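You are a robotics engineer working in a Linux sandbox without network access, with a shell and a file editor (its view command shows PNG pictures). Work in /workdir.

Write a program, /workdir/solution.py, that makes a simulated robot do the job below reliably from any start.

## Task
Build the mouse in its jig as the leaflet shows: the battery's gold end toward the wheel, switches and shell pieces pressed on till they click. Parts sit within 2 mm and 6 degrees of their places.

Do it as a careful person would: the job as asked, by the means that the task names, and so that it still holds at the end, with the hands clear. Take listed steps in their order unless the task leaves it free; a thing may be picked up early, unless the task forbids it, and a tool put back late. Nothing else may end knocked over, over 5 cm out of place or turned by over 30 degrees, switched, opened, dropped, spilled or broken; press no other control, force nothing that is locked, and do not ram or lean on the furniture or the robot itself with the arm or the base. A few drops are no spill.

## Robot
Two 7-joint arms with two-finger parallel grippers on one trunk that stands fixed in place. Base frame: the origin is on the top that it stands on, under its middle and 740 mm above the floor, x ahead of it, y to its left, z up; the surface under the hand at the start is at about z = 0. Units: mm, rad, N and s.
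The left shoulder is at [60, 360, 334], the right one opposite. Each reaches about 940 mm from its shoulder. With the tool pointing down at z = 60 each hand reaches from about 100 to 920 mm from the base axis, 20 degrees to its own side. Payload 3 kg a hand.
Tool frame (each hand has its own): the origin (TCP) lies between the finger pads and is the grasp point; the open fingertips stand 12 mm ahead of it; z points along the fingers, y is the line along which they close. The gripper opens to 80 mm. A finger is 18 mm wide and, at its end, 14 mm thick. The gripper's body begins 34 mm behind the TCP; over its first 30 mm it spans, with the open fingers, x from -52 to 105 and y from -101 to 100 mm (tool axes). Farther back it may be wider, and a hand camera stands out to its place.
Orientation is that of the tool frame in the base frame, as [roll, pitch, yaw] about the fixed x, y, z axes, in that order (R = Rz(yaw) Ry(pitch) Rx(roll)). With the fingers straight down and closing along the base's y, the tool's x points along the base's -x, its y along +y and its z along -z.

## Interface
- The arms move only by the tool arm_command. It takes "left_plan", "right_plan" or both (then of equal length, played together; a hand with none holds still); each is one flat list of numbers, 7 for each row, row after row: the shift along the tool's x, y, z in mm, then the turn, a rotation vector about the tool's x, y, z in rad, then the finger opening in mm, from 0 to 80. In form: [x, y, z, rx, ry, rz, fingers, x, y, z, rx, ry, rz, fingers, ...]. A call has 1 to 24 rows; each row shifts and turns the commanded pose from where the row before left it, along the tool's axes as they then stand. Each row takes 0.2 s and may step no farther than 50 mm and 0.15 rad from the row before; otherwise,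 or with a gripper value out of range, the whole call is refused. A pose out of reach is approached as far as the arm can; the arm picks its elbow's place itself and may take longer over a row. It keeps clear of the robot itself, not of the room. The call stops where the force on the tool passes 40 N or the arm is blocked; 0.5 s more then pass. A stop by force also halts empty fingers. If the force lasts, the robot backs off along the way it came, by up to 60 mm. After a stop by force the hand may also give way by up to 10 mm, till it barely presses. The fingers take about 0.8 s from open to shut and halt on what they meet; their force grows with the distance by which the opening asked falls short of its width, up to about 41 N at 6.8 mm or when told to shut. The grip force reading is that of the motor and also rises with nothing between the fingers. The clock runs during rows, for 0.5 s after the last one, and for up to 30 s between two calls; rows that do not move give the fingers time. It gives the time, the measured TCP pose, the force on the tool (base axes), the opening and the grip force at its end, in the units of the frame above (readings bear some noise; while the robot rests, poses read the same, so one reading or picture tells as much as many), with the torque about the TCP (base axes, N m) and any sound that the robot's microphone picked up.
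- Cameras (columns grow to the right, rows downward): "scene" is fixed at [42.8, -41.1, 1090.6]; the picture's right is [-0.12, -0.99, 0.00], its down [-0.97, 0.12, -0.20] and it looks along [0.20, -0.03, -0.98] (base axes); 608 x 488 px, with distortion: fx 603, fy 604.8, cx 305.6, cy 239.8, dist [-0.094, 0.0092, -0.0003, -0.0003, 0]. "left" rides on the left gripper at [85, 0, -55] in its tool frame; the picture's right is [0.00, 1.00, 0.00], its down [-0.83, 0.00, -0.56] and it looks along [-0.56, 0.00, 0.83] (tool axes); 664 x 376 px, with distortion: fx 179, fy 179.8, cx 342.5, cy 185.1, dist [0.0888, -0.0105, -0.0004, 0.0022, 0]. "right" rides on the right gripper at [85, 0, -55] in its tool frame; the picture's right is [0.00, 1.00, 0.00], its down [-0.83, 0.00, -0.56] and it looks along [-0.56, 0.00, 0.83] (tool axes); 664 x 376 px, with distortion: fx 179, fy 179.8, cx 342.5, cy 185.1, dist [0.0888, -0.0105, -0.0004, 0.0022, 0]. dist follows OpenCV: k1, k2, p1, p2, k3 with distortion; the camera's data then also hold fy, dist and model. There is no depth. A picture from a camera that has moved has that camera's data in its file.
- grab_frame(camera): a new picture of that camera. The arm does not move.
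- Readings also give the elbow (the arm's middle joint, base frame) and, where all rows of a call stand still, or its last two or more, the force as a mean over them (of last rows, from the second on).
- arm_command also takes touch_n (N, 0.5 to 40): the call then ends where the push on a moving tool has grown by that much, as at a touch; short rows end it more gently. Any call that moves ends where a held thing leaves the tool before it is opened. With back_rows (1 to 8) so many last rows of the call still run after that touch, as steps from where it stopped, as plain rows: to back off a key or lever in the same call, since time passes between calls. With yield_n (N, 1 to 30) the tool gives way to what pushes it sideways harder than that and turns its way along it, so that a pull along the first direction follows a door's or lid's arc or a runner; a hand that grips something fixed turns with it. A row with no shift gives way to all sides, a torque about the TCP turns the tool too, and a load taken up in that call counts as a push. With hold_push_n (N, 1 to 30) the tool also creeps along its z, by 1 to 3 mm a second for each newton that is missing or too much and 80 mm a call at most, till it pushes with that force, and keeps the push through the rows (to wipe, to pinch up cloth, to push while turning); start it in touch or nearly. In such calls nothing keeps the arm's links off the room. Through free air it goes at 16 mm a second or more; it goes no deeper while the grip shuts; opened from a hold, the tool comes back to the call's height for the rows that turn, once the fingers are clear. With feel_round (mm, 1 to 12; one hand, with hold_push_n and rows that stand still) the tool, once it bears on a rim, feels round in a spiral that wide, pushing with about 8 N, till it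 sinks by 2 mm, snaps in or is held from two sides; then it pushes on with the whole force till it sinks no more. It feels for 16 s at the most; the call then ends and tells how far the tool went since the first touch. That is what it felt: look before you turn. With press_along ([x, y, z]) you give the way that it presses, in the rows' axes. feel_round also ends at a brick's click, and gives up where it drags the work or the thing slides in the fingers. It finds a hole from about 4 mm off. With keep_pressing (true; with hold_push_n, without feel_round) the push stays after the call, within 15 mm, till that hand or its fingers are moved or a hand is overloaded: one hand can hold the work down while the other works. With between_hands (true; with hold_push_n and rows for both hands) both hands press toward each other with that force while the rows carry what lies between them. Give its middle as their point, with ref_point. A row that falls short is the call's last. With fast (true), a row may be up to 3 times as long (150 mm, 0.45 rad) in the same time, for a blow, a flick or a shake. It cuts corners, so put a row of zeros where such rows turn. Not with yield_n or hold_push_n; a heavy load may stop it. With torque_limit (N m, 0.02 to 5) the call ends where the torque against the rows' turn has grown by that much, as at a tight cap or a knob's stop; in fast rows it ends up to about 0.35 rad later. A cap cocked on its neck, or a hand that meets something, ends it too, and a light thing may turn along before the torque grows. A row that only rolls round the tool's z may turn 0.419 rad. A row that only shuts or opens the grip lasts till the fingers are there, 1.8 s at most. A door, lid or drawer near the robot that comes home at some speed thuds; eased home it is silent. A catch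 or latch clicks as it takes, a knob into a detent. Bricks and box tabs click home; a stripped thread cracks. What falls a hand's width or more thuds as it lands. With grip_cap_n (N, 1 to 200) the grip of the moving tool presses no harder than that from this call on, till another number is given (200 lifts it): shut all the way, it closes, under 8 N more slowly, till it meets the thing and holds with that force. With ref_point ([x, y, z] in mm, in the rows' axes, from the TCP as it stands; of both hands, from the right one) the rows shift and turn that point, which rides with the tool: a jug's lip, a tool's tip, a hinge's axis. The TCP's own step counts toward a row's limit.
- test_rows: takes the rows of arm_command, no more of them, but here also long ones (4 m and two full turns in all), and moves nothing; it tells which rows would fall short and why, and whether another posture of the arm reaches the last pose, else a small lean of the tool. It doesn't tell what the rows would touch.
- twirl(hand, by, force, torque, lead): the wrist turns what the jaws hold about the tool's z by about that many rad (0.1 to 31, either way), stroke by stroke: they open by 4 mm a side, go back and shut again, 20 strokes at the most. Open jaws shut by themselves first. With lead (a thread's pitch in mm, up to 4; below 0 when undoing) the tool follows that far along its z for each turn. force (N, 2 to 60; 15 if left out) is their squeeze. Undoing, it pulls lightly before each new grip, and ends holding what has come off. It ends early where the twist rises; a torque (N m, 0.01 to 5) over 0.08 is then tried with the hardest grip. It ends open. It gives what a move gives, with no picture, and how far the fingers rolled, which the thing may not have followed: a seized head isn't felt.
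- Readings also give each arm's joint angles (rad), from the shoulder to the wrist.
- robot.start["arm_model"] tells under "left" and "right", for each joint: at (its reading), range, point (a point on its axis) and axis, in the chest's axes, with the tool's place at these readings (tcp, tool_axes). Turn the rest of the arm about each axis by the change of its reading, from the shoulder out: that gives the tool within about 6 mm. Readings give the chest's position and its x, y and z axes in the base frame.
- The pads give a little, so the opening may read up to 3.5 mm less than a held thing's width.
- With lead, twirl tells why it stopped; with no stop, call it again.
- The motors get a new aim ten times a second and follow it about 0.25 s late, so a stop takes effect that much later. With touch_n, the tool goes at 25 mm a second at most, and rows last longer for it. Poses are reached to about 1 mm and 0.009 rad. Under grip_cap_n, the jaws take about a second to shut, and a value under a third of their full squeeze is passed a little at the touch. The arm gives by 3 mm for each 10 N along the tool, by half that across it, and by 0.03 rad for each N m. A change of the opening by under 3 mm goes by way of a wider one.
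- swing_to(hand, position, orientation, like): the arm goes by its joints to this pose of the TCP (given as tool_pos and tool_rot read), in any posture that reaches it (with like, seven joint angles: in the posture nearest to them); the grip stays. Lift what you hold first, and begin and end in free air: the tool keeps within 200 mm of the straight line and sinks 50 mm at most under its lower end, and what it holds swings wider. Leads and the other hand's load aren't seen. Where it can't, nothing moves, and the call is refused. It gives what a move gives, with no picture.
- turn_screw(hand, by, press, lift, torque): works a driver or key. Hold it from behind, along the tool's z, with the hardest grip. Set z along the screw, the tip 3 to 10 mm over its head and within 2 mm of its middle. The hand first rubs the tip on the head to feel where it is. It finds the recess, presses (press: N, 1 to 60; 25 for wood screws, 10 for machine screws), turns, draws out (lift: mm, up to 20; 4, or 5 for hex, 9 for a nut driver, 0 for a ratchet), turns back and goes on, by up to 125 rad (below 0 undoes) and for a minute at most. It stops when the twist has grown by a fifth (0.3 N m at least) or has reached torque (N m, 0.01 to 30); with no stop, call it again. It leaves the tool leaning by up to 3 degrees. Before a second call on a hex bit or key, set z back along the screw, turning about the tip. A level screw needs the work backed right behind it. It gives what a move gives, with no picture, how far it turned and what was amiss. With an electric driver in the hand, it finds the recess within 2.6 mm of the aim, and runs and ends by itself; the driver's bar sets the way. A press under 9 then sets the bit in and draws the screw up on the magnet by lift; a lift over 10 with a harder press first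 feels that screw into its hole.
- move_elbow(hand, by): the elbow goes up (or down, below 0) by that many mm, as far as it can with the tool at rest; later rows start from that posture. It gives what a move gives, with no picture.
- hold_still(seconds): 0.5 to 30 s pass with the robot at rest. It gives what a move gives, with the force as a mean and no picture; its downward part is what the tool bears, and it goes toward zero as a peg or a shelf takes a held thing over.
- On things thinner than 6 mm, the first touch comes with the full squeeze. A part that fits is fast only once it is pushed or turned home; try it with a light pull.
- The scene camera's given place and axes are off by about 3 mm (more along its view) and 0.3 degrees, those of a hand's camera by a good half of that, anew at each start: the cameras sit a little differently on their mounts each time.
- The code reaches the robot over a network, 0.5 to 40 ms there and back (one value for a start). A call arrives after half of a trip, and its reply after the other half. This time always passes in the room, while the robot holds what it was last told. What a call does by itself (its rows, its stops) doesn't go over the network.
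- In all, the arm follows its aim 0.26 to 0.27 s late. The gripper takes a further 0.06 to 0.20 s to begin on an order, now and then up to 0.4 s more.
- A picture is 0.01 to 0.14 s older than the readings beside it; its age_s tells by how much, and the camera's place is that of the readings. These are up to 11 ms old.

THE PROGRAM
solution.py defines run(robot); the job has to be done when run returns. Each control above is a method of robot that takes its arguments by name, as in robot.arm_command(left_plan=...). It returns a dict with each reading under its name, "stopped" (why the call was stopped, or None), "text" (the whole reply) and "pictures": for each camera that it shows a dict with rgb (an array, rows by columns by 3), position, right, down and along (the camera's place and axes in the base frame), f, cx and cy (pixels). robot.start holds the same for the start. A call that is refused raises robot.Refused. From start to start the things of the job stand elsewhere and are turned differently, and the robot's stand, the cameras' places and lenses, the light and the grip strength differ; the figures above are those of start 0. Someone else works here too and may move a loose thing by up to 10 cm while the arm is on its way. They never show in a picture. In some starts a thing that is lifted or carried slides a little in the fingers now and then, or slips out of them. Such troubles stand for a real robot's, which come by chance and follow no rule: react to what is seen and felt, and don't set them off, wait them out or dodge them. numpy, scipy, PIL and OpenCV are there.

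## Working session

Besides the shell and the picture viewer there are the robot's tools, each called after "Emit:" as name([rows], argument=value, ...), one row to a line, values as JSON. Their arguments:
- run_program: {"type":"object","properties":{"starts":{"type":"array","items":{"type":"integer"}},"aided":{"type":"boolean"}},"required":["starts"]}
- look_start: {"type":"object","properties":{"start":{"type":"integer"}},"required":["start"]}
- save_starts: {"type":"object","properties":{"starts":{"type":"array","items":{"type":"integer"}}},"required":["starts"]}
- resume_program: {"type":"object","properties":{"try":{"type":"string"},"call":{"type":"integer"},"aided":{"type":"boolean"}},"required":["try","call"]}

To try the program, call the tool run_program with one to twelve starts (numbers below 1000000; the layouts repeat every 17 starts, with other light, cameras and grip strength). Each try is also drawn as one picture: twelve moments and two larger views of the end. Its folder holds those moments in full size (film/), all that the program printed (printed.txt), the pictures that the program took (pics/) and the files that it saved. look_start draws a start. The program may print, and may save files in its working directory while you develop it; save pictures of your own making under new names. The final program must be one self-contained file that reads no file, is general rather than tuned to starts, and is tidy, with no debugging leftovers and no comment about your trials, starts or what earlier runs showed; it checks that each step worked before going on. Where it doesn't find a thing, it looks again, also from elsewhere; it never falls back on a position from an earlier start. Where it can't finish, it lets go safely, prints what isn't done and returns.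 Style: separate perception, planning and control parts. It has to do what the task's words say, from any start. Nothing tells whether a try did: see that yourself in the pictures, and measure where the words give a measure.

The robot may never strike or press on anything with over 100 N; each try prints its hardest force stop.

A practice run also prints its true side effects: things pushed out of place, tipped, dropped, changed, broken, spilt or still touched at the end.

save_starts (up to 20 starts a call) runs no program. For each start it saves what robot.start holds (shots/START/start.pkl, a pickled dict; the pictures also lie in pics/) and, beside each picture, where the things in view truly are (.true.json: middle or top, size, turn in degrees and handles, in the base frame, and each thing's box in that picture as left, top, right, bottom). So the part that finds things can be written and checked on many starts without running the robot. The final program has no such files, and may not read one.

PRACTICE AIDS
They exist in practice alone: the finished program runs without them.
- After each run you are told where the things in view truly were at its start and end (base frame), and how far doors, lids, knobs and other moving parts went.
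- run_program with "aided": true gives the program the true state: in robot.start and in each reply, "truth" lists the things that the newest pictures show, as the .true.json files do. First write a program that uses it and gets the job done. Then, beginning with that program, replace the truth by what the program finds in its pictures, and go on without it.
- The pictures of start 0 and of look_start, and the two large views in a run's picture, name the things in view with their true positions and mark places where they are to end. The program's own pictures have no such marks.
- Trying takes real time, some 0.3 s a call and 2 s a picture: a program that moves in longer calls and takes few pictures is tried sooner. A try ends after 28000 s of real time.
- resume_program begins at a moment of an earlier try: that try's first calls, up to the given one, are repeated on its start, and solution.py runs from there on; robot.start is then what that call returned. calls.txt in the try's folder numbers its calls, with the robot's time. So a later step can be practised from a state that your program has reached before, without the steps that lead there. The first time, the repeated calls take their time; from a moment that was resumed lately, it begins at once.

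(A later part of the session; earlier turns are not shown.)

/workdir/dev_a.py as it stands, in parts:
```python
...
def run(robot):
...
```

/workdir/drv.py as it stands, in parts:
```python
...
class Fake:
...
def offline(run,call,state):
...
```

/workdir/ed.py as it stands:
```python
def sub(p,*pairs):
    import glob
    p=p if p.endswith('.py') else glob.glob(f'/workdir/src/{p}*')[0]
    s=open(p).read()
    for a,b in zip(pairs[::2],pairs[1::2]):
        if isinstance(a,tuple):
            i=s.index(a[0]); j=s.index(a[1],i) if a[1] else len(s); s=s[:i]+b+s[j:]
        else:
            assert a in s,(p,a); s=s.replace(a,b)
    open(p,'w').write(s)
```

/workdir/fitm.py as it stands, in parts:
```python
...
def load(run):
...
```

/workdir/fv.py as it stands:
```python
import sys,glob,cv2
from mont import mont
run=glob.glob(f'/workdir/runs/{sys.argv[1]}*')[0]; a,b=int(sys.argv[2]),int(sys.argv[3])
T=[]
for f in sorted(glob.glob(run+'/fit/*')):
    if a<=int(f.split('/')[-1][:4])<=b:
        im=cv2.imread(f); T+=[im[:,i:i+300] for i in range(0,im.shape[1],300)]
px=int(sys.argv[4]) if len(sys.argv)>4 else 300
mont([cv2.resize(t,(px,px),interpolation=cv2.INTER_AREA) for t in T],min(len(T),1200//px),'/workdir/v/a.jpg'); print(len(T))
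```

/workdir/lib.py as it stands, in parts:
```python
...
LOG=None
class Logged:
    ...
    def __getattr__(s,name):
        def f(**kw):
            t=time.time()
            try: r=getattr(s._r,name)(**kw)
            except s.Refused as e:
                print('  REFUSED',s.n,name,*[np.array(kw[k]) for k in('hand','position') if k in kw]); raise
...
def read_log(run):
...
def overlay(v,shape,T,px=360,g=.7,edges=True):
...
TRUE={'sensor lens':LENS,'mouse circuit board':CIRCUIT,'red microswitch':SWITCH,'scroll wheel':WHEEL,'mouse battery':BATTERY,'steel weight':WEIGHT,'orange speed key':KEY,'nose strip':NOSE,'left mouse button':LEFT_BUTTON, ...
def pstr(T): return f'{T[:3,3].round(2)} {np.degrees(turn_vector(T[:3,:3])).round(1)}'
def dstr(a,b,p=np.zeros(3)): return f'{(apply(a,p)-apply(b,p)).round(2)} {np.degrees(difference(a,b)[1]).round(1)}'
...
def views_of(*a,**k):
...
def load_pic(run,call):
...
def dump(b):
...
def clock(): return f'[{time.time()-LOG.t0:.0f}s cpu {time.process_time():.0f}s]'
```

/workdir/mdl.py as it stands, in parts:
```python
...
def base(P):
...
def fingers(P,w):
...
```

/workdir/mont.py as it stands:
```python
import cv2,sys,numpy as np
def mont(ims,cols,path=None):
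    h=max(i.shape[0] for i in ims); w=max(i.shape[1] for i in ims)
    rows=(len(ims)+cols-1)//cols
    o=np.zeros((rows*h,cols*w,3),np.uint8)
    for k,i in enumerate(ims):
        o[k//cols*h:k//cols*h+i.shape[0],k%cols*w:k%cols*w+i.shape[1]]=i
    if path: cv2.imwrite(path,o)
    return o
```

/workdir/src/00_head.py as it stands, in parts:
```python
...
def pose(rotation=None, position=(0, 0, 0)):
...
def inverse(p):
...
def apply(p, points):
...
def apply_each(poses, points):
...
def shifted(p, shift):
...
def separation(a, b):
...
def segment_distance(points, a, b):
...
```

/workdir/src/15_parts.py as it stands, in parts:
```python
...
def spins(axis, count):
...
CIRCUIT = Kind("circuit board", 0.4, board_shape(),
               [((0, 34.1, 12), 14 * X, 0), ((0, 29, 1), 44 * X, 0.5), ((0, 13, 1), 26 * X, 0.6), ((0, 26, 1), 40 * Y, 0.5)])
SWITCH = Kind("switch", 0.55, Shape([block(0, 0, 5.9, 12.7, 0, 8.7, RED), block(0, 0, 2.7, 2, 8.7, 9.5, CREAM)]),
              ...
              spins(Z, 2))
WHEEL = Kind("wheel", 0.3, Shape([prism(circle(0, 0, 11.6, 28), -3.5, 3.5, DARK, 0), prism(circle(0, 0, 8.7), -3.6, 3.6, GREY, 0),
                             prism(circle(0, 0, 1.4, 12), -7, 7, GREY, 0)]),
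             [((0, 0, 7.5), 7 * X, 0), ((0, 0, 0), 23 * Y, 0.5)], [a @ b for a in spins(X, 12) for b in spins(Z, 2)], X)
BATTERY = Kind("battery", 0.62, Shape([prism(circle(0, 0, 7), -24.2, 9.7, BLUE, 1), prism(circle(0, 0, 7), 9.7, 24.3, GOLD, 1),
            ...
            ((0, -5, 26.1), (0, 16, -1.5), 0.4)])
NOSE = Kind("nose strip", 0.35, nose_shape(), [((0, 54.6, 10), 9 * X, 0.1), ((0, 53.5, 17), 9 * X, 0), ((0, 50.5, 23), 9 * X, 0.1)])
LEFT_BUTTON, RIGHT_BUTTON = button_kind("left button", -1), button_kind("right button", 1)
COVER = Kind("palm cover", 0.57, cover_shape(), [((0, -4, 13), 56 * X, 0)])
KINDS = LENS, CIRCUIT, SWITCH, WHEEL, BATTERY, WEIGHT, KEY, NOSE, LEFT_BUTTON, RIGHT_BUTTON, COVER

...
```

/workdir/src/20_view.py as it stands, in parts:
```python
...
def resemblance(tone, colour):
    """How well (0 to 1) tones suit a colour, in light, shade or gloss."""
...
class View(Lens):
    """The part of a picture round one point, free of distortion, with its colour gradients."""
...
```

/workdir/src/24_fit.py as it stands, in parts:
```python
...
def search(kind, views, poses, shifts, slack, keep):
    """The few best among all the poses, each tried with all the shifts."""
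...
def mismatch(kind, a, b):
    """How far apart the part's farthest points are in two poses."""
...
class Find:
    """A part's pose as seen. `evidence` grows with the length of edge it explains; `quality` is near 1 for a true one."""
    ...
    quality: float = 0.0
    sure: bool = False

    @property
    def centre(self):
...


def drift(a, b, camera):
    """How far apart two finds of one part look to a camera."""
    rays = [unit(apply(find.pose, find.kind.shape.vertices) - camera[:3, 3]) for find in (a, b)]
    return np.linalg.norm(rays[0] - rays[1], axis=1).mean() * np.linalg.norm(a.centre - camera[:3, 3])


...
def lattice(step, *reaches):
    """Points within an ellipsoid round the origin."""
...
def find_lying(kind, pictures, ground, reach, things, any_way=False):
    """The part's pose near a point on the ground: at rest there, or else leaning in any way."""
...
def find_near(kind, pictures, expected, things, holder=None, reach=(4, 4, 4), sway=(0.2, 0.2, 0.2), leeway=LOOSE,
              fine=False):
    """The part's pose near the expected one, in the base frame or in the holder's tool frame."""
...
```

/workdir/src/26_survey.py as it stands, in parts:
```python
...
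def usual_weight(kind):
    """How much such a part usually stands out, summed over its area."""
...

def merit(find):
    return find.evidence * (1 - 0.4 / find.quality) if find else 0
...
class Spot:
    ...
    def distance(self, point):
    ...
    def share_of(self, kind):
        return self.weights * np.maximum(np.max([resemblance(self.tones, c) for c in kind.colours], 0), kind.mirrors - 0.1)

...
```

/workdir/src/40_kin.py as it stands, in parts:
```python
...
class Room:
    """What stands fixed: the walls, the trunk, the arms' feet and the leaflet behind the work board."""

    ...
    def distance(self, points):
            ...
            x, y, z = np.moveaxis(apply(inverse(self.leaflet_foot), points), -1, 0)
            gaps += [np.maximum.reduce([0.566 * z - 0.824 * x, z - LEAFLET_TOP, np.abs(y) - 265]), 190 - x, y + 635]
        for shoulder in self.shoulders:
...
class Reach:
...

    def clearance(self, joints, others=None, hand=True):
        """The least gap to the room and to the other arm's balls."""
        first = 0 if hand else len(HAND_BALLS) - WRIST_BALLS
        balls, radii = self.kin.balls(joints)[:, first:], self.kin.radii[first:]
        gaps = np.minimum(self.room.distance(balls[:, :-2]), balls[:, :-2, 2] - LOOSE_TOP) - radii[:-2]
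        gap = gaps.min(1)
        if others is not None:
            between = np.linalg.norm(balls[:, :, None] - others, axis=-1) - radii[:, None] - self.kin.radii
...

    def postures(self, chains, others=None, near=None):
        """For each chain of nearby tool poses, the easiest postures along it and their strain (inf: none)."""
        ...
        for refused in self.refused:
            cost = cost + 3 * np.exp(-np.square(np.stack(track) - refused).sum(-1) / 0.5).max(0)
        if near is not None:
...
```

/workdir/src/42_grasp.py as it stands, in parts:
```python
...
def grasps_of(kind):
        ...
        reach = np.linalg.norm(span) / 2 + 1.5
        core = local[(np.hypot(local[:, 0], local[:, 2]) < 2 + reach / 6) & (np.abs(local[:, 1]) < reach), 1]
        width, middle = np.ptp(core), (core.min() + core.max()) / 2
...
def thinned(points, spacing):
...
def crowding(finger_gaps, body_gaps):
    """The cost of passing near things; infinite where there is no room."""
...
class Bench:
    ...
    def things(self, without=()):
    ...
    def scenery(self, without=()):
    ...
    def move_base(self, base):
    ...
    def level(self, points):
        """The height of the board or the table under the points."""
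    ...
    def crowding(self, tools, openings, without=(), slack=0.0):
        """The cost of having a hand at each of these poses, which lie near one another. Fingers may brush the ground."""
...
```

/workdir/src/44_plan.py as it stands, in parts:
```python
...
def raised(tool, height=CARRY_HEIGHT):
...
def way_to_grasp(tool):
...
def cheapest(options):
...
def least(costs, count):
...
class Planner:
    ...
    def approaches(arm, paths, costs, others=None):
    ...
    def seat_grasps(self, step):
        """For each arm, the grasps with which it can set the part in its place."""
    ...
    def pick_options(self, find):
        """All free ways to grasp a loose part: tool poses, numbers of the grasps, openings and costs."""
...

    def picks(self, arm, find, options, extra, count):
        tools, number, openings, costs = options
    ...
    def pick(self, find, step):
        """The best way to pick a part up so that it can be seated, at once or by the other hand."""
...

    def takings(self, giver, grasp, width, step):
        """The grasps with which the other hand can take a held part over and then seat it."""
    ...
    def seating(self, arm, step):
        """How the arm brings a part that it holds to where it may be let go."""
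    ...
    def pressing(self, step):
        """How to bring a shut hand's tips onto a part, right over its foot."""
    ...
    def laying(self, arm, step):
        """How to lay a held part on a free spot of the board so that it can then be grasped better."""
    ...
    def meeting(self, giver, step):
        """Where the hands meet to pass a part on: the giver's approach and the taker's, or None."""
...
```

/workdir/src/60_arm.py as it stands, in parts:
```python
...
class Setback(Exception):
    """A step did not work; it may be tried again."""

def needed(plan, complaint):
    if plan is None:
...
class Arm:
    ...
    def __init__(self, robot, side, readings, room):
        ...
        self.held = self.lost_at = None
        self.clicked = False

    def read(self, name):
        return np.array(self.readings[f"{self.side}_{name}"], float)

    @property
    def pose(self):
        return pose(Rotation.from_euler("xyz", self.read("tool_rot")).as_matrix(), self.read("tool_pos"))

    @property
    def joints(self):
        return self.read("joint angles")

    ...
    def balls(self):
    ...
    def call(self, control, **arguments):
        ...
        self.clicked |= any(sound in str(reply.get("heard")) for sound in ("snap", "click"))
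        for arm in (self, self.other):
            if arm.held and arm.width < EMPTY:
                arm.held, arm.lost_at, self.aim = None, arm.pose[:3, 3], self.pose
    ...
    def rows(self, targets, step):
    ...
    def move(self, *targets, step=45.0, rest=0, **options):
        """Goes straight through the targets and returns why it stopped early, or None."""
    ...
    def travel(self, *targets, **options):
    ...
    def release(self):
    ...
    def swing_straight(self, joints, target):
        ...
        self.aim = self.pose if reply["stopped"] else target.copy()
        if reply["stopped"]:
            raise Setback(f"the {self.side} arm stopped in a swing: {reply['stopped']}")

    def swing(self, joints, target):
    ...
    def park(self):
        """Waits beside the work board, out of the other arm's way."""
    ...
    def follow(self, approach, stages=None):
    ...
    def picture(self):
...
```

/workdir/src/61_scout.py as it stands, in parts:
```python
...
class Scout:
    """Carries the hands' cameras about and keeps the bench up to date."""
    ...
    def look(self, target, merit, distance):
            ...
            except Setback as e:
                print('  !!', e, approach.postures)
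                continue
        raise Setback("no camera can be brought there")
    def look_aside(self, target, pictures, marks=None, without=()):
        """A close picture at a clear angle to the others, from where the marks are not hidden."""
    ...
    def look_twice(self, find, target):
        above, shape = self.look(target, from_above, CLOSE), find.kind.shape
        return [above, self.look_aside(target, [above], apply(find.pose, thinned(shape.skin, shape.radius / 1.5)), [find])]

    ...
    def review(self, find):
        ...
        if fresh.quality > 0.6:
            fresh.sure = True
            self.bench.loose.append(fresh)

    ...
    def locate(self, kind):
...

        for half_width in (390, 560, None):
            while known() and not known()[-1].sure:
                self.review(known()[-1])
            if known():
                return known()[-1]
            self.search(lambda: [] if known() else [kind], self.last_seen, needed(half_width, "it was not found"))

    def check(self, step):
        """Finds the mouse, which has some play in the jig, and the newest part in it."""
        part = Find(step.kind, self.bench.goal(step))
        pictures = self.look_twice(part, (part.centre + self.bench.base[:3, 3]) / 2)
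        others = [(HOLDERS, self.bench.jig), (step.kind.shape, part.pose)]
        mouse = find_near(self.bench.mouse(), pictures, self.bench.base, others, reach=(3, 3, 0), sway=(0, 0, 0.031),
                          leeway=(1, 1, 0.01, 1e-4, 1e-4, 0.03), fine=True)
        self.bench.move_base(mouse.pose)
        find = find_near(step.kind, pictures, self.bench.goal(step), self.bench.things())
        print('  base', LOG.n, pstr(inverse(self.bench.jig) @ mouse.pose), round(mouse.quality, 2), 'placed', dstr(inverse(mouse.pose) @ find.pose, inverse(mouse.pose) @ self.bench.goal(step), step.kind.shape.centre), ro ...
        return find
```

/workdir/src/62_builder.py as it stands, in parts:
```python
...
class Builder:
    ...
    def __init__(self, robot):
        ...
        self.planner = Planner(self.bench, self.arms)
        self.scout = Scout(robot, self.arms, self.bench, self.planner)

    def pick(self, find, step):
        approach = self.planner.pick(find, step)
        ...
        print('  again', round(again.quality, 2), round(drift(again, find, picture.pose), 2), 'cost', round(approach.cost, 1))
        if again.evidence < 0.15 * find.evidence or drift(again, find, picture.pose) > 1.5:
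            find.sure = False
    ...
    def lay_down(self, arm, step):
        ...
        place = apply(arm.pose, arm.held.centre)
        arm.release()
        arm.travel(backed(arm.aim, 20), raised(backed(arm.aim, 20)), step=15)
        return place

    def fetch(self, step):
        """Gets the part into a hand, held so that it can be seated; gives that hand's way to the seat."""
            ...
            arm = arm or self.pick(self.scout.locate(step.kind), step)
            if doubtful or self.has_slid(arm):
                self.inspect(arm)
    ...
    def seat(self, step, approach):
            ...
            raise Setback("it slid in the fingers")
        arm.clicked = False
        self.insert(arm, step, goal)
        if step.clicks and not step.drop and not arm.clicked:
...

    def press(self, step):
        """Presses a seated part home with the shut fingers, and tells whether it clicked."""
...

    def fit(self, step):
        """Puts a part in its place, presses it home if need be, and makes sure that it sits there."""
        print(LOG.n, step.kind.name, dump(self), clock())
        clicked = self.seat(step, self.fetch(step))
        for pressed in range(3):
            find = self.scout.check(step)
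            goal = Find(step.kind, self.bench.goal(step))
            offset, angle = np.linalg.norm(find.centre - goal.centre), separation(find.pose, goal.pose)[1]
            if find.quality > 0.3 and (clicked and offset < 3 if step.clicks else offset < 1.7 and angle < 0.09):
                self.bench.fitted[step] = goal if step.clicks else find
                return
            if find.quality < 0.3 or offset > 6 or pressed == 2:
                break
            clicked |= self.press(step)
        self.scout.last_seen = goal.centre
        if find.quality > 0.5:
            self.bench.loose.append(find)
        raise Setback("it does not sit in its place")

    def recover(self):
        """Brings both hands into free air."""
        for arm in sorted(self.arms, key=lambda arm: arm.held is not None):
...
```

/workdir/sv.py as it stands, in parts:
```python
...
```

```bash
cd /workdir && python fv.py 029_start40 380 411 200; python lg.py 029_start40 386 397; cat > t1.py <<'EOF'
from drv import *
import glob
L=read_log('029_start40'); print(L[310][2]['text'][300:700])
print([t for i in (398,401) for t in L[i][2].get('truth',[]) if 'key' in t['name'] or 'circ' in t['name']])
b=Builder(Fake('029_start40',1)); rows=[]
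for r in glob.glob('runs/02[789]_*'):
    for n,kw,rep,t in read_log(r.split('/')[-1]):
        if n=='grab_frame': continue
        h=kw.get('hand') or ('left' if 'left_plan' in kw else 'right'); a=b.arms[h=='right']
        B=a.kin.balls(rep[h+'_joint angles'])[0]; s=a.other.kin.shoulder
        g=segment_distance(B,s*(1,1,0),s)-a.kin.radii
        gt=b.bench.room.distance(B[:-2])-a.kin.radii[:-2]
        rows.append((g.min(),g.argmin(),'out of reach' in rep['text'],n=='swing_to',gt.min(),*rep[h+'_tool_pos']))
R=np.array(rows); print(R[R[:,2]>0][:25]); ok=R[R[:,2]==0]; print(ok[np.argsort(ok[:,0])[:12]]); ok=ok[ok[:,3]>0]; print(ok[np.argsort(ok[:,0])[:5]])
EOF
python t1.py
```

```text
11
386 arm r 604s (140.6 -153.5 111.1) z(0.16 -0.53 -0.83) y(-0.95 -0.30 0.01) F(-0 1 0) w 8.6   
388 swi r 608s (319.4 -35.6 110.0) z(-0.50 0.00 -0.87) y(-0.01 -1.00 0.00) F(-1 0 -0) w 8.7   
389 arm r 609s (318.1 -35.4 69.4) z(-0.50 0.00 -0.87) y(-0.00 -1.00 -0.00) F(-0 0 1) w 8.7   
391 swi r 610s (319.0 -36.0 64.1) z(-0.50 -0.00 -0.87) y(-0.00 -1.00 0.00) F(0 1 -0) w 8.7   
392 arm r 613s (319.0 -36.0 57.1) z(-0.50 -0.00 -0.87) y(-0.00 -1.00 0.00) F(-0 0 1) w 8.6   
393 arm r 615s (319.4 -35.1 56.6) z(-0.50 -0.00 -0.87) y(-0.00 -1.00 0.00) F(1 0 3) w 8.6  ght hand): the force on the tool changed by as muc 
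394 arm r 616s (319.1 -36.2 55.6) z(-0.50 -0.00 -0.87) y(-0.00 -1.00 0.00) F(1 -0 -0) w 13.8   
395 arm r 618s (318.7 -36.4 76.8) z(-0.50 -0.00 -0.87) y(-0.00 -1.00 0.00) F(0 -1 -0) w 13.8   
396 arm r 618s (318.0 -36.9 110.4) z(-0.50 0.00 -0.87) y(-0.00 -1.00 -0.00) F(-0 0 -0) w 13.8   
397 swi r 620s (297.1 -14.8 119.3) z(-0.15 0.05 -0.99) y(-0.60 -0.80 0.05) F(-2 -0 0) w 13.8   
6.3, 514.2]
left hand out of reach, approached as far as the arm can: row 16 (row 16: the arm would meet the robot's body; short by 14.0 mm and 0.087 rad)
right_tool_pos: [379.7, -469.9, 470.1]
right_tool_rot: [3.141, 0.0, 3.141]
right_contact_force: [-0.3, -0.2, -0.5]
right_moment: [0.04, -0.02, 0.02]
right_grip_width: 11.2
right_gripper_force: 0.1
right_joint angles: [-0.304, -0.698, -0.019, 2.3
[{'name': 'mouse circuit board', 'centre': [325.0, -36.0, 30.0], 'size': [44.0, 40.0, 19.0], 'yaw': -90.0, 'tilt': 0, 'foot_top_z': [21.0, 40.0]}, {'name': 'orange speed key', 'centre': [315.0, -37.0, 30.0], 'size': [9.0, 16.0, 28.0], 'yaw': -94.0, 'tilt': 41, 'foot_top_z': [14.0, 46.0]}, {'name': 'mouse circuit board', 'centre': [325.0, -36.0, 30.0], 'size': [44.0, 40.0, 19.0], 'yaw': -90.0, 'tilt': 0, 'foot_top_z': [21.0, 40.0]}, {'name': 'orange speed key', 'centre': [315.0, -37.0, 30.0], 'size': [9.0, 16.0, 28.0], 'yaw': -94.0, 'tilt': 41, 'foot_top_z': [14.0, 46.0]}]
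[[ 195.33    5.      1.      0.    -14.5   331.8  -306.4   108.8 ]
 [  91.69    4.      1.      0.     16.29  242.8  -272.1   107.2 ]
 [  93.4     0.      1.      0.     19.58  250.4  -283.2   106.8 ]
 [  91.25    0.      1.      0.     22.78  254.4  -282.    107.6 ]
 [  91.93    0.      1.      0.     23.62  254.8  -281.8   107.4 ]
 [  93.42    0.      1.      0.     28.99  244.4  -273.6   106.2 ]
 [  94.13    0.      1.      0.     29.48  244.4  -273.6   106.  ]
 [  92.96    0.      1.      0.     28.48  244.4  -273.6   106.1 ]
 [ 143.57   12.      1.      0.     21.09   54.4   115.1    98.8 ]
 [ 144.5    12.      1.      0.     22.23   55.2   114.7    98.4 ]
 [ 146.27   12.      1.      0.     42.46  141.4   134.    111.4 ]
 [ 144.97   12.      1.      0.     43.47  140.8   134.4   111.5 ]
 [ 130.71   12.      1.      0.     21.45   42.1   -94.    100.4 ]
 [ 262.24   13.      1.      0.    -52.87  399.4  -331.6   128.  ]
 [ 125.34    0.      1.      0.     32.16   68.1  -112.2    95.4 ]
 [ 105.59    5.      1.      0.     41.38  189.3  -196.9    90.9 ]
 [  99.52    5.      1.      0.     35.34  181.3  -205.1    81.1 ]
 [ 145.58   12.      1.      0.     31.91   50.3   -88.4   154.9 ]]
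[[  95.57    5.      0.      0.     28.67  180.5  -226.7   108.1 ]
 [  96.55    4.      0.      1.     26.42   64.1   155.1    96.5 ]
 [  98.67    4.      0.      1.     24.53   81.    193.8   110.  ]
 [  99.02    5.      0.      0.     37.02  162.2  -226.7    85.9 ]
 [  99.98    0.      0.      1.     37.98   94.9  -201.7    97.  ]
 [ 100.11    5.      0.      0.     38.11  162.9  -225.2    85.  ]
 [ 101.35    0.      0.      1.     22.01  157.1  -191.9   131.7 ]
 [ 102.35    0.      0.      1.     39.82  106.   -182.2    93.  ]
 [ 102.65    0.      0.      0.     33.96   63.4  -169.1    94.6 ]
 [ 102.94    5.      0.      1.     39.19  211.4  -218.9    78.5 ]
 [ 102.96    5.      0.      1.     39.3   210.6  -217.2    79.1 ]
 [ 104.4     5.      0.      0.     35.46  202.   -265.2    84.6 ]]
[[  96.55    4.      0.      1.     26.42   64.1   155.1    96.5 ]
 [  98.67    4.      0.      1.     24.53   81.    193.8   110.  ]
 [  99.98    0.      0.      1.     37.98   94.9  -201.7    97.  ]
 [ 101.35    0.      0.      1.     22.01  157.1  -191.9   131.7 ]
 [ 102.35    0.      0.      1.     39.82  106.   -182.2    93.  ]]
```

View /workdir/v/a.jpg

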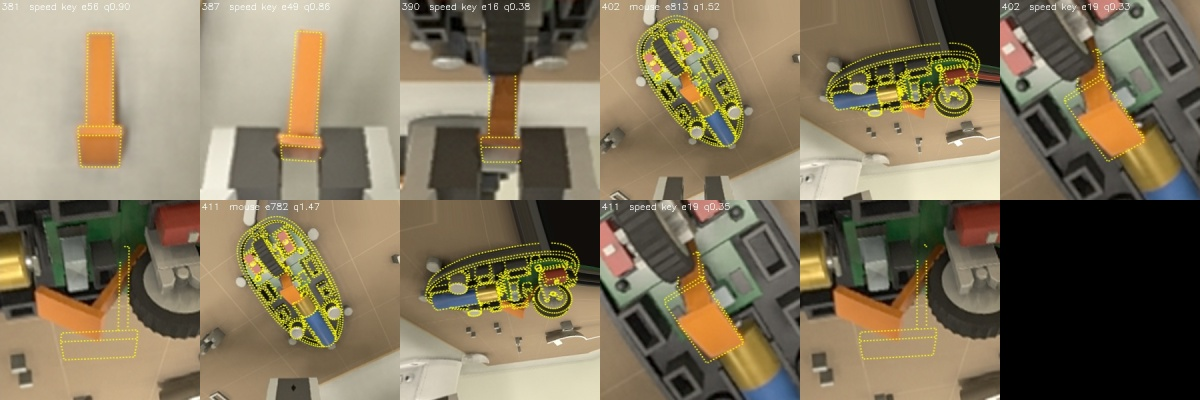

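```bash
cd /workdir && cat > t1.py <<'EOF'
from drv import *
import glob
b=Builder(Fake('029_start40',1)); rows=[]; trunk=Room([]); trunk.leaflet_foot=pose(None,(2000,-2000,0))
for r in glob.glob('runs/02[789]_*'):
    for n,kw,rep,t in read_log(r.split('/')[-1]):
        if n=='grab_frame': continue
        h=kw.get('hand') or ('left' if 'left_plan' in kw else 'right'); a=b.arms[h=='right']
        B=a.kin.balls(rep[h+'_joint angles'])[0]; s=a.other.kin.shoulder; O=a.other.kin.balls(rep[a.other.side+'_joint angles'])[0]
        g=segment_distance(B,s*(1,1,0),s)-a.kin.radii
        gt=trunk.distance(B)-a.kin.radii; go=np.linalg.norm(B[:,None]-O,axis=2)-a.kin.radii[:,None]-a.kin.radii
        rows.append(('out of reach' in rep['text'],g[:10].min(),g[10:13].min(),g[13:].min(),gt[:10].min(),gt[10:13].min(),gt[13:].min(),go.min(),*rep[h+'_tool_pos']))
        if rows[-1][0]: print(np.array(rows[-1][1:]).round(),rep['text'].split('arm can: ')[1].split(': ')[1][:40])
R=np.array(rows); ok=R[R[:,0]==0]; print(np.sort(ok[:,1:8],0)[[0,1,2,5,10,20,50]].round())
T=[cv2.imread(f) for f in sorted(glob.glob('runs/029_start39/fit/02[345]*'))[-6:-3]]+[cv2.imread(f) for f in glob.glob('runs/029_start40/fit/0264*')]
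T=[t[:,i:i+300] for t in T for i in range(0,t.shape[1],300)][:4]
b=offline('029_start38',157,157); f=[f for f in b.bench.loose if f.kind is CIRCUIT][0]
T+=[overlay(v,f.kind.shape,f.pose,300,edges=i!=2) for i,v in enumerate(views_of([load_pic('029_start38',c) for c in(111,114,117)],f.centre,40))]
mont(T,4,'v/a.jpg'); print(f.pose, len(b.planner.pick_options(f)[0]))
EOF
python t1.py
```

```text
[ 195.  264.  259.  308.  363.  217.   11.  332. -306.  109.] the arm would meet the other arm; short 
[  92.  146.  175.  241.  264.  196.  135.  243. -272.  107.] the arm would meet the robot's body; sho
[  93.  148.  174.  209.  271.  197.  136.  250. -283.  107.] the arm would meet the other arm; short 
[  91.  142.  206.  186.  194.  151.  121.  254. -282.  108.] the arm would meet the robot's body; sho
[  92.  142.  207.  186.  195.  151.  122.  255. -282.  107.] the arm would meet the robot's body; sho
[  93.  151.  204.  172.  181.  108.  138.  244. -274.  106.] the arm would meet the robot's body; sho
[  94.  151.  203.  174.  183.  110.  137.  244. -274.  106.] the arm would meet the robot's body; sho
[  93.  150.  203.  173.  183.  109.  136.  244. -274.  106.] the arm would meet the robot's body; sho
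[161. 144. 212.  21.  63.  75.  98.  54. 115.  99.] the arm would meet the other arm; short 
[159. 144. 213.  22.  63.  76.  99.  55. 115.  98.] the arm would meet the other arm; short 
[148. 146. 217.  42.  80.  94.  93. 141. 134. 111.] the arm would meet the other arm; short 
[146. 145. 216.  43.  81.  94.  92. 141. 134. 112.] the arm would meet the other arm; short 
[149. 131. 181.  21.  61.  95. 110.  42. -94. 100.] the arm would meet the other arm; short 
[ 275.  272.  262.  356.  375.  220.   -5.  399. -332.  128.] the arm would meet the other arm; short 
[ 125.  140.  200.   32.   67.   85.  104.   68. -112.   95.] the arm would meet the other arm; short 
[ 106.  133.  201.  115.  104.  102.   96.  189. -197.   91.] the arm would meet the robot's body; sho
[ 100.  153.  225.  114.  162.  112.  142.  181. -205.   81.] the arm would meet the robot's body; sho
[192. 146. 215.  32.  88.  74.  79.  50. -88. 155.] the arm would meet the other arm; short 
[[ 96. 133. 128.   7.   3.  31.   2.]
 [ 97. 134. 132.   8.   7.  34.  11.]
 [ 99. 135. 137.   9.   8.  34.  11.]
 [100. 138. 147.  13.  19.  42.  13.]
 [103. 142. 154.  18.  37.  46.  14.]
 [106. 145. 166.  25.  48.  51.  29.]
 [115. 156. 181.  30.  67.  70.  58.]]
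[[  0.57  -0.65  -0.51 157.02]
 [  0.74   0.67  -0.03 101.33]
 [  0.36  -0.36   0.86  23.11]
 [  0.     0.     0.     1.  ]] 0
```

View /workdir/v/a.jpg

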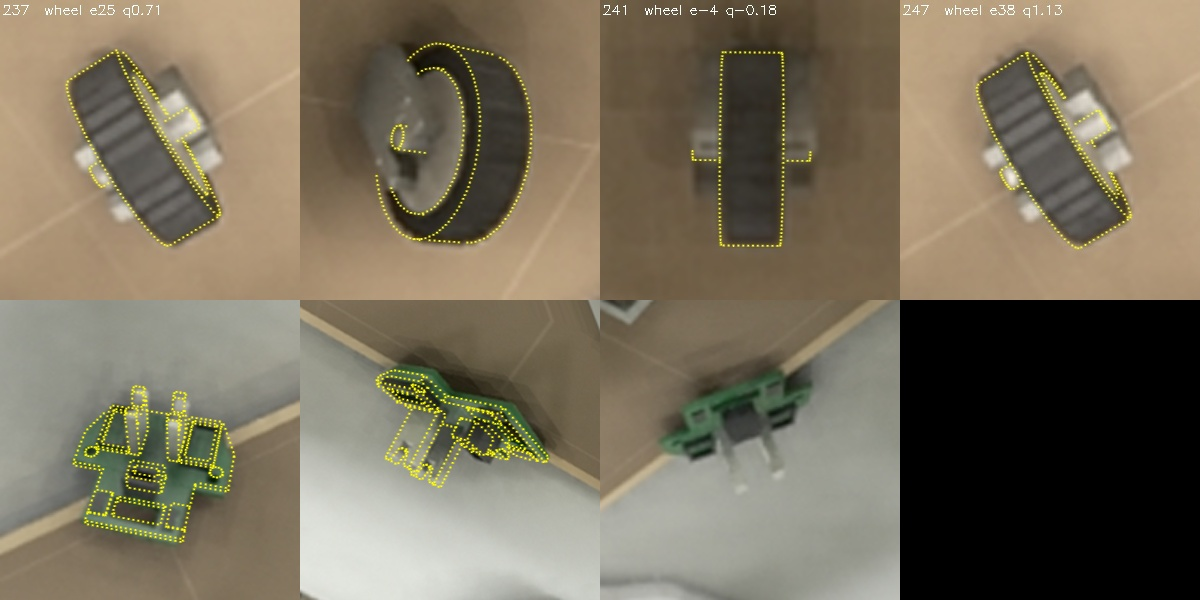

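```bash
cd /workdir && cat > e.py <<'EOF'
from ed import sub
sub('15','[((0, 34.1, 12), 14 * X, 0), ((0, 29, 1), 44 * X, 0.5), ((0, 13, 1), 26 * X, 0.6), ((0, 26, 1), 40 * Y, 0.5)])','[((0, 34.1, 12), 14 * X, 0), ((0, 34.1, 14), 10 * Y, 0.4), ((0, 29, 1), 44 * X, 0.5), ((0, 13, 1), 26 * X, 0.6),\n                ((0, 26, 1), 40 * Y, 0.5)])',
'for b in spins(Z, 2)], X)','for b in spins(Z, 2)], X, 0.45)','"wheel", 0.3','"wheel", 0.4','''((0, 50.5, 23), 9 * X, 0.1)])''','''((0, 50.5, 23), 9 * X, 0.1)],
            mirrors=0.35)''','"nose strip", 0.35','"nose strip", 0.4')
sub('26','kind.mirrors - 0.1)','0.6 * (kind is WEIGHT))')
sub('42','< 2 + reach / 6)','< 5)' if 0 else '< max(2 + reach / 6, np.hypot(local[:, 0], local[:, 2]).min() + 1))')
sub('40','190 - x, y + 635]','190 - x, 635 - np.abs(y)]','the walls, the trunk','the walls, the rack, the trunk',
'''        gap = gaps.min(1)
''','''        gap = np.minimum(gaps.min(1), self.gap_to_other_column(joints))
''','''    def clearance(self''','''    def gap_to_other_column(self, joints):
        """The robot keeps the hand, and the wrist even more, well away from the other arm's column."""
        top = self.kin.shoulder * (1, -1, 1)
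        keep = np.where(np.arange(len(self.kin.radii)) < len(HAND_BALLS) - WRIST_BALLS, 96, 146)
        return (segment_distance(self.kin.balls(joints), top * (1, 1, 0), top) - self.kin.radii - keep).min(1)

    def clearance(self''','3 * np.exp(-np.square(np.stack(track) - refused).sum(-1) / 0.5)','4 * np.exp(-np.square(np.stack(track) - refused) @ (2, 2, 2, 2, 1, 1, 0.2))')
sub('40','''        balls, radii = self.kin.balls(joints)[:, first:], self.kin.radii[first:]
''','''        balls = self.kin.balls(joints)
        gap = self.gap_to_other_column(balls)
        balls, radii = balls[:, first:], self.kin.radii[first:]
''','self.gap_to_other_column(joints))','gap)','def gap_to_other_column(self, joints)','def gap_to_other_column(self, balls)','segment_distance(self.kin.balls(joints), top','segment_distance(balls, top')
sub('60','''def needed''','''class Defeat(Exception):
    """There is no use in trying again."""


def needed''','''        if reply["stopped"]:
            raise Setback(f"the {self.side} arm stopped in a swing''','''        if reply["stopped"]:
            self.reach.refused.append(joints)
            raise Setback(f"the {self.side} arm stopped in a swing''','''        for arm in (self, self.other):
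            if arm.held and''','''        self.bumps += any(word in (reply["stopped"] or "") for word in ("passed its limit", "blocked"))
        if self.bumps > 4:
            self.bumps = 0
            raise Defeat(f"the {self.side} arm keeps meeting things")
        for arm in (self, self.other):
            if arm.held and''','''        self.clicked = False

''','''        self.clicked = False
        self.bumps = 0

''')
sub('61',('        for half_width in (390',None),'''        for half_width in (390, 560, None):
            while known() and not known()[-1].sure:
                self.review(known()[-1])
            if known():
                return known()[-1]
            if half_width is None:
                raise Defeat("it was not found")
            over_mouse = np.linalg.norm((self.last_seen - self.bench.base[:3, 3])[:2]) < 70
            if over_mouse:
                self.search_mouse(kind)
            self.search(lambda: [] if known() else [kind], self.last_seen, half_width)
            if not known() and not over_mouse:
                self.search_mouse(kind)

    def search_mouse(self, kind):
        """Looks for a part that has fallen onto the mouse."""
        middle = apply(self.bench.base, DECK * Z)
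        pictures = [self.look(middle, from_above, CLOSE)]
        places = [place for place in apply(self.bench.base, lattice(20, 30, 60, 0)) if has_colours(pictures[0], place + DECK * Z, kind)]
        finds = []
        for place in sorted(places, key=lambda place: np.linalg.norm(place - self.last_seen)):
            while len(pictures) < 3:
                pictures.append(self.look_aside(middle, pictures, middle[None] + 20 * Z))
            finds += [find_lying(kind, pictures, place + height * Z, 14, self.bench.things(), True) for height in (4, 15)]
            print('  in mouse', LOG.n, [(apply(inverse(self.bench.base), f.centre).round(), round(float(f.quality), 2)) for f in finds[-2:]])
            if max(find.quality for find in finds) > 0.7:
                break
        find = max((find for find in finds if find.quality > 0.5), key=merit, default=None)
        if find:
            find.sure = True
            self.bench.loose.append(find)

    def checks(self, step):
        """Finds the mouse, which has some play in the jig, and the newest part in it: from two sides, then from four."""
        part = Find(step.kind, self.bench.goal(step))
        target = (part.centre + self.bench.base[:3, 3]) / 2
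        pictures = self.look_twice(part, target)
        for count in (2, 4):
            while len(pictures) < count:
                pictures.append(self.look_aside(target, pictures, part.marks))
            others = [(HOLDERS, self.bench.jig), (step.kind.shape, part.pose)]
            mouse = find_near(self.bench.mouse(), pictures, self.bench.base, others, reach=(3, 3, 0), sway=(0, 0, 0.031),
                              leeway=(1, 1, 0.01, 1e-4, 1e-4, 0.03), fine=True)
            self.bench.move_base(mouse.pose)
            find = find_near(step.kind, pictures, self.bench.goal(step), self.bench.things())
            print('  base', LOG.n, pstr(inverse(self.bench.jig) @ mouse.pose), round(mouse.quality, 2), 'placed', dstr(inverse(mouse.pose) @ find.pose, inverse(mouse.pose) @ self.bench.goal(step), step.kind.shape.centre), round(find.quality, 2), truly(find))
            yield find
''','''        above, shape = self.look(target, from_above, CLOSE), find.kind.shape
        return [above, self.look_aside(target, [above], apply(find.pose, thinned(shape.skin, shape.radius / 1.5)), [find])]''','''        above = self.look(target, from_above, CLOSE)
        return [above, self.look_aside(target, [above], find.marks, [find])]''','''            fresh.sure = True
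''','''            fresh.sure, fresh.steady = True, mismatch(find.kind, fresh.pose, find.pose) < 1.5
''','''                print('  !!', e, approach.postures)
                continue''','''                print('  !!', e, approach.postures)
                approach.arm.move(shifted(approach.arm.aim, 30 * Z))''')
sub('24','''    sure: bool = False
''','''    sure: bool = False
    steady: bool = False
''','''

def drift(''','''
    @property
    def marks(self):
        return apply(self.pose, thinned(self.kind.shape.skin, self.kind.shape.radius / 1.5))


def drift(''')
sub('26','def merit(','''def has_colours(picture, place, kind):
    view = View(picture, place, 13)
    return np.max([view.resemblance(colour) for colour in kind.colours], 0).sum() / view.scale ** 2 > 0.35 * usual_weight(kind)


def merit(''')
sub('62',('    def fit(self, step):','    def recover'),'''    def fit(self, step):
        """Puts a part in its place, presses it home if need be, and makes sure that it sits there."""
        print(LOG.n, step.kind.name, dump(self), clock())
        if self.placed is not step:
            self.seat(step, self.fetch(step))
        for pressed in range(3):
            for find in self.scout.checks(step):
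                goal, clicked = Find(step.kind, self.bench.goal(step)), any(arm.clicked for arm in self.arms)
                offset, angle = np.linalg.norm(find.centre - goal.centre), separation(find.pose, goal.pose)[1]
                if find.quality > 0.3 and (clicked and offset < 3 if step.clicks else offset < 1.7 and angle < 0.1):
                    self.bench.fitted[step] = goal if step.clicks else find
                    return
                if step.clicks and find.quality > 0.5:
                    break
            if find.quality < 0.45 or offset > 6 or angle > 0.3 or pressed == 2:
                break
            self.press(step, offset)
        self.placed, self.scout.last_seen = None, goal.centre
        raise Setback("it does not sit in its place")

''','''        self.scout = Scout(robot, self.arms, self.bench, self.planner)
''','''        self.scout = Scout(robot, self.arms, self.bench, self.planner)
        self.placed = None
''','''        arm.clicked = False
        self.insert''','''        arm.clicked = arm.other.clicked = False
        self.insert''','''        arm.release()
        arm.travel(shifted(arm.aim, 20 * Z), step=8)
        arm.travel(raised(arm.aim))
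        return arm.clicked
''','''        self.placed = step
        arm.release()
        self.lift_off(arm)

    @staticmethod
    def lift_off(arm):
        arm.travel(*(shifted(arm.aim, height * Z) for height in (1, 3, 6, 12, 20)), raised(shifted(arm.aim, 20 * Z)))
''',('    def press(self, step):','    def fit'),'''    def press(self, step, height):
        """Presses a part, which stands about this far above its place, home with the shut fingers."""
        approach = needed(self.planner.pressing(step), "there is no room to press it")
        arm, tool = approach.arm, approach.path[-1]
        arm.other.park()
        arm.opening = 0.0
        arm.follow(approach, 1)
        arm.travel(shifted(tool, Z * (height + 8)), rest=2)
        arm.move(shifted(tool, -6 * Z), step=0.85, touch_n=12 if step.clicks else 6)
        print('   press', dstr(arm.pose, tool), arm.clicked, apply(inverse(self.bench.base), tool[:3, 3]))
        self.lift_off(arm)

''','if again.evidence < 0.15 * find.evidence or drift(again, find, picture.pose) > 1.5:','if again.quality < 0.25 and not find.steady or drift(again, find, picture.pose) > 1.5:',
'''            if doubtful or self.has_slid(arm):''','''            if doubtful or step.kind in STEMMED or self.has_slid(arm):''')
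sub('15','KINDS = LENS','STEMMED = KEY, NOSE, LEFT_BUTTON, RIGHT_BUTTON, COVER\nKINDS = LENS')
open('lib.py','a').write('''
def truly(f):
    T=[t for t in LOG.last.get('truth') or [] if TRUE.get(t['name']) is f.kind]
    if not T: return ''
    t=min(T,key=lambda t:np.linalg.norm(t['centre']-f.centre)); return f"true {(t['centre']-f.centre).round(1)} yaw {t['yaw']} tilt {t.get('tilt')}"
''')
sub('lib.py','            t=time.time()\n','            t=time.time()\n            if s.n>1150 or t-s.t0>3600: raise KeyError("dev limit")\n')
EOF
python e.py; cat > t.py <<'EOF'
from sv import *
from multiprocessing import Pool
def job(run):
    b,info=setup(run); b.bench.loose=[Find(WHEEL,b.bench.jig@WHEEL_STAND)]
    for t,cs in sorted(info['close'],key=lambda x:-TRUE[x[0]['name']].shape.radius):
        k=TRUE[t['name']]; C=np.array(t['centre'])
        if k is WHEEL: continue
        P=[load_pic(run,c) for c in cs]; th=b.bench.scenery()
        f=max((find_lying(k,P,np.r_[C[:2],lv],5,th) for lv in(0,12)),key=lambda f:f.evidence)
        if f.quality<.75: f=max(f,find_lying(k,P,np.r_[C[:2],b.bench.level(C+lattice(20,20,20,0)).min()],8,th,True),key=lambda f:f.evidence)
        if f.quality>.4: b.bench.loose.append(f)
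        if f.quality<.75 or k is NOSE: print(run,k.name,round(f.quality,2))
    return run,[(KINDS.index(f.kind),f.pose) for f in b.bench.loose]
pickle.dump(dict(Pool(2).map(job,RUNS,1)),open('v/poses.pkl','wb'))
EOF
time python t.py; cat > t2.py <<'EOF'
from sv import *
from multiprocessing import Pool
D=pickle.load(open('v/poses.pkl','rb'))
def job(run):
    b,info=setup(run); b.bench.loose=[Find(KINDS[k],p) for k,p in D[run]]; o=f'L{int(run[-2:])%17}:'
    for s in STEPS:
        F=[f for f in b.bench.loose if f.kind is s.kind]
        if F:
            f=F[0]; t=time.time(); a=b.planner.pick(f,s); how=''
            if a:
                arm=a.arm; arm.held=Find(f.kind,inverse(a.grasp)); arm.readings[arm.side+'_grip_width']=a.width-1
                b.bench.loose.remove(f)
                how='' if b.planner.seating(arm,s) else 'P' if b.planner.meeting(arm,s) else '!LAY' if b.planner.laying(arm,s) else '!STUCK'
                arm.held=None
            else: b.bench.loose.remove(f)
            o+=f' {s.kind.name[:2]}'+(f'{a.cost:.0f}{how}' if a else '!NONE')+(str(f.centre.round()) if not a or '!' in how else '')
        b.bench.fitted[s]=Find(s.kind,b.bench.goal(s))
    print(o,flush=True)
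Pool(2).map(job,RUNS,1)
EOF
time python t2.py
```

```text
028_start18 nose strip 1.09
028_start19 nose strip 0.75
027_start21 right button 0.72
027_start21 circuit board 0.15
027_start21 nose strip 1.39
027_start23 nose strip 1.09
028_start25 nose strip 1.0
028_start29 nose strip 1.33
028_start30 nose strip 1.03
027_start32 nose strip 0.94
027_start17 nose strip 1.03
028_start20 left button 0.75
028_start20 speed key 0.55
028_start20 nose strip 0.95
028_start22 left button 0.58
028_start22 nose strip 0.96
028_start24 nose strip 0.99
028_start26 nose strip 0.85
028_start28 palm cover 0.55
028_start28 nose strip 0.89
028_start31 nose strip 0.85
028_start33 palm cover 0.48
028_start33 nose strip 0.79
L0: le3 ci1 sw3 sw3 wh1 ba1 we3 we3 sp5P no6P le4P ri!NONE[ 119. -235.    8.] pa2
L1: le2 ci2 sw3 sw3 wh1 ba1 we3 we3 sp5P no6P le4P ri4P pa1
L2: le2 ci1 sw3 sw3 wh1 ba2 we3 we3 sp4P no5P le4P ri4P pa1
L3: le2 ci1 sw3 sw3 wh1 ba1 we3 we3 sp!NONE[ 237. -344.   16.] no6P le!NONE[158.  59.   8.] ri18!LAY[ 148. -225.    8.] pa1
L4: le2 ci3 sw4 sw4 wh1 ba1 we3 we3 sp15!LAY[436. -79.  16.] no6P le4P ri!NONE[132.  -4.  12.] pa1
L5: le2 ci1 sw3 sw3 wh1 ba1 we3 we3 sp4P no4P le5 ri16!LAY[ 139. -170.    8.] pa1
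L7: le2 ci1 sw3 sw!NONE[74. 54.  5.] wh1 ba3 we3 we3 sp5P no!NONE[ 388. -172.   15.] le4P ri4P pa1
L6: le15!LAY[180. -44.   7.] ci1 sw3 sw3 wh1 ba2 we5 we3 sp3 no!NONE[ 182. -280.    4.] le4P ri16!LAY[ 209. -259.   20.] pa1
L8: le2 ci2 sw!NONE[377.  88.  16.] sw3 wh1 ba2 we!NONE[ 424. -218.   18.] we3 sp16!LAY[ 237. -310.   16.] no5P le4P ri15!LAY[ 326. -108.   20.] pa!NONE[184. -10.  22.]
L9: le2 ci1 sw3 sw3 wh1 ba1 we3 we3 sp5P no5P le4P ri16!LAY[ 204. -271.   20.] pa1
L11: le!NONE[122. -46.   7.] ci1 sw3 sw4 wh1 ba!NONE[161. 192.  19.] we!NONE[100.  -2.   6.] we3 sp5P no4P le4P ri4P pa14!LAY[336. 233.  16.]
L12: le2 ci1 sw3 sw3 wh1 ba1 we5 we3 sp15!LAY[155. -24.   2.] no5P le4P ri4P pa1
L13: le2 ci!NONE[113.  16.   9.] sw!NONE[133. -56.   5.] sw5 wh1 ba2 we!NONE[ 227. -340.   18.] we3 sp4P no5P le4P ri2 pa1
L14: le3 ci1 sw15!LAY[ 214. -277.   17.] sw4 wh1 ba2 we3 we!NONE[108. -13.   7.] sp5P no5P le4P ri4P pa2
L15: le2 ci1 sw!NONE[ 22. -81.   4.] sw3 wh1 ba1 we3 we3 sp15!LAY[156. -29.  16.] no4P le4P ri4P pa1
L16: le2 ci1 sw3 sw15!LAY[330. 248.  17.] wh1 ba!NONE[168. 221.   7.] we3 we3 sp4P no5P le4P ri15!LAY[515.  85.  18.] pa14!LAY[440.   2.  15.]
real	0m50.597s
user	1m34.392s
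sys	0m0.712s

real	4m7.639s
user	7m37.348s
sys	0m22.646s
```

```bash
cd /workdir && cat > e.py <<'EOF'
from ed import sub
sub('40',('    def gap_to_other_column','    def postures'),'''    def fixed_gap(self, balls, hand):
        """The least gap that an arm's balls, or the first of them, leave to the room and to the other arm's column.

        With `hand`, the hand too must stay clear of the room and above all loose parts.
        """
        number = np.arange(balls.shape[1])
        radii, in_hand, top = self.kin.radii[number], number < len(HAND_BALLS) - WRIST_BALLS, self.kin.shoulder * (1, -1, 1)
        column = segment_distance(balls, top * (1, 1, 0), top) - np.where(in_hand, 96, 146)
        room = np.where((hand | ~in_hand) & (number < len(self.kin.radii) - 2), self.room.distance(balls), np.inf)
        ground = np.where(hand | (number >= len(HAND_BALLS) - 1), balls[..., 2] - LOOSE_TOP, np.inf)
        return (np.minimum.reduce([column, room, ground]) - radii).min(1)

    def clearance(self, joints, others=None, hand=True):
        """The least gap to what is fixed and to the other arm's balls."""
        balls, first = self.kin.balls(joints), 0 if hand else len(HAND_BALLS) - WRIST_BALLS
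        gap = self.fixed_gap(balls, hand)
        if others is not None:
            between = np.linalg.norm(balls[:, :, None] - others, axis=-1) - self.kin.radii[:, None] - self.kin.radii
            gap = np.minimum(gap, between[:, first:].min((1, 2)))
        return gap

    def may_reach(self, tools):
        """A quick test that rules out most of the tool poses that the arm cannot take."""
        balls = apply_each(tools, HAND_BALLS[:, :3])
        return (self.fixed_gap(balls, False) > 3) & (np.linalg.norm(balls[:, -1] - self.kin.shoulder, axis=1) > 200)

''')
sub('44',('    def picks(','    def takings'),'''    def picks(self, arm, find, options, extra):
        """The best of the options that the arm can come to, as a list of one or none."""
        tools, number, openings, costs = options
        grasps, costs = grasps_of(find.kind), np.where(arm.reach.may_reach(tools), costs + extra, np.inf)
        order, best = least(costs, 600), None
        for chosen in np.split(order, range(40, len(order), 40)):
            if best and best.cost < costs[chosen[0]] + 0.8:
                break
            for distance in (5, 11, 20):
                chosen = chosen[np.isfinite(self.bench.crowding(tools[chosen] @ pose(None, -distance * Z), openings[chosen], [find]))]
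            found = self.approaches(arm, [way_to_grasp(tool) for tool in tools[chosen]], costs[chosen])
            for approach, i in zip(found, chosen):
                approach.width, approach.opening = grasps.widths[number[i]], openings[i]
                approach.grasp = inverse(find.pose) @ tools[i]
            best = cheapest(found + [best] * bool(best))
        return [best] * bool(best)

    def pick(self, find, step):
        """The best way to pick a part up so that it can be seated, at once or by the other hand."""
        options, seats = self.pick_options(find), self.seat_grasps(step)
        tools, number, _, costs = options
        found = [pick for arm in self.arms for pick in self.picks(arm, find, options, seats[arm].costs[number])]
        if not found or cheapest(found).cost > 5:
            grasps = grasps_of(find.kind)
            for arm in self.arms:
                onward = np.full(len(grasps.costs), DEAD_END)
                order = least(np.where(arm.reach.may_reach(tools), costs, np.inf), len(costs))
                for i in list(dict.fromkeys(number[order]))[:260]:
                    onward[i] = self.takings(arm, grasps.poses[i], grasps.widths[i], step).costs.min(initial=DEAD_END)
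                found += self.picks(arm, find, options, PASSING_COST + onward[number])
        return cheapest(found)

''')
EOF
python e.py; time python t2.py
```

```text
L0: le3 ci1 sw3 sw3 wh1 ba1 we3 we3 sp5P no6P le4P ri!NONE[ 119. -235.    8.] pa2
L1: le2 ci2 sw3 sw3 wh1 ba1 we3 we3 sp5P no6P le4P ri4P pa1
L3: le2 ci1 sw3 sw3 wh1 ba1 we3 we3 sp!NONE[ 237. -344.   16.] no6P le!NONE[158.  59.   8.] ri18!LAY[ 148. -225.    8.] pa1
L2: le2 ci1 sw3 sw3 wh1 ba2 we3 we3 sp4P no5P le4P ri4P pa1
L4: le2 ci3 sw3 sw4 wh1 ba1 we3 we3 sp15!LAY[436. -79.  16.] no6P le4P ri!NONE[132.  -4.  12.] pa1
L5: le2 ci1 sw3 sw3 wh1 ba1 we3 we3 sp4P no4P le4 ri16!LAY[ 139. -170.    8.] pa1
L7: le2 ci1 sw3 sw!NONE[74. 54.  5.] wh1 ba3 we3 we3 sp5P no!NONE[ 388. -172.   15.] le4P ri4P pa1
L6: le15!LAY[180. -44.   7.] ci1 sw3 sw3 wh1 ba2 we5 we3 sp3 no!NONE[ 182. -280.    4.] le4P ri16!LAY[ 209. -259.   20.] pa1
L8: le2 ci2 sw!NONE[377.  88.  16.] sw3 wh1 ba2 we!NONE[ 424. -218.   18.] we3 sp16!LAY[ 237. -310.   16.] no5P le4P ri15!LAY[ 326. -108.   20.] pa!NONE[184. -10.  22.]
L9: le2 ci1 sw3 sw3 wh1 ba1 we3 we3 sp5P no4P le4P ri16!LAY[ 204. -271.   20.] pa1
L11: le!NONE[122. -46.   7.] ci1 sw3 sw4 wh1 ba!NONE[161. 192.  19.] we!NONE[100.  -2.   6.] we3 sp5P no4P le4P ri4P pa14!LAY[336. 233.  16.]
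L12: le2 ci1 sw3 sw3 wh1 ba1 we4 we3 sp15!LAY[155. -24.   2.] no4P le4P ri4P pa1
L13: le2 ci!NONE[113.  16.   9.] sw!NONE[133. -56.   5.] sw5 wh1 ba2 we4 we3 sp4P no5P le4P ri2 pa1
L14: le3 ci1 sw15!LAY[ 214. -277.   17.] sw4 wh1 ba2 we3 we!NONE[108. -13.   7.] sp5P no5P le4P ri4P pa2
L15: le2 ci1 sw!NONE[ 22. -81.   4.] sw3 wh1 ba1 we3 we3 sp15!LAY[156. -29.  16.] no4P le4P ri4P pa1
L16: le2 ci1 sw3 sw15!LAY[330. 248.  17.] wh1 ba!NONE[168. 221.   7.] we3 we3 sp4P no4P le4P ri15!LAY[515.  85.  18.] pa14!LAY[440.   2.  15.]
real	4m34.536s
user	8m7.851s
sys	0m25.961s
```

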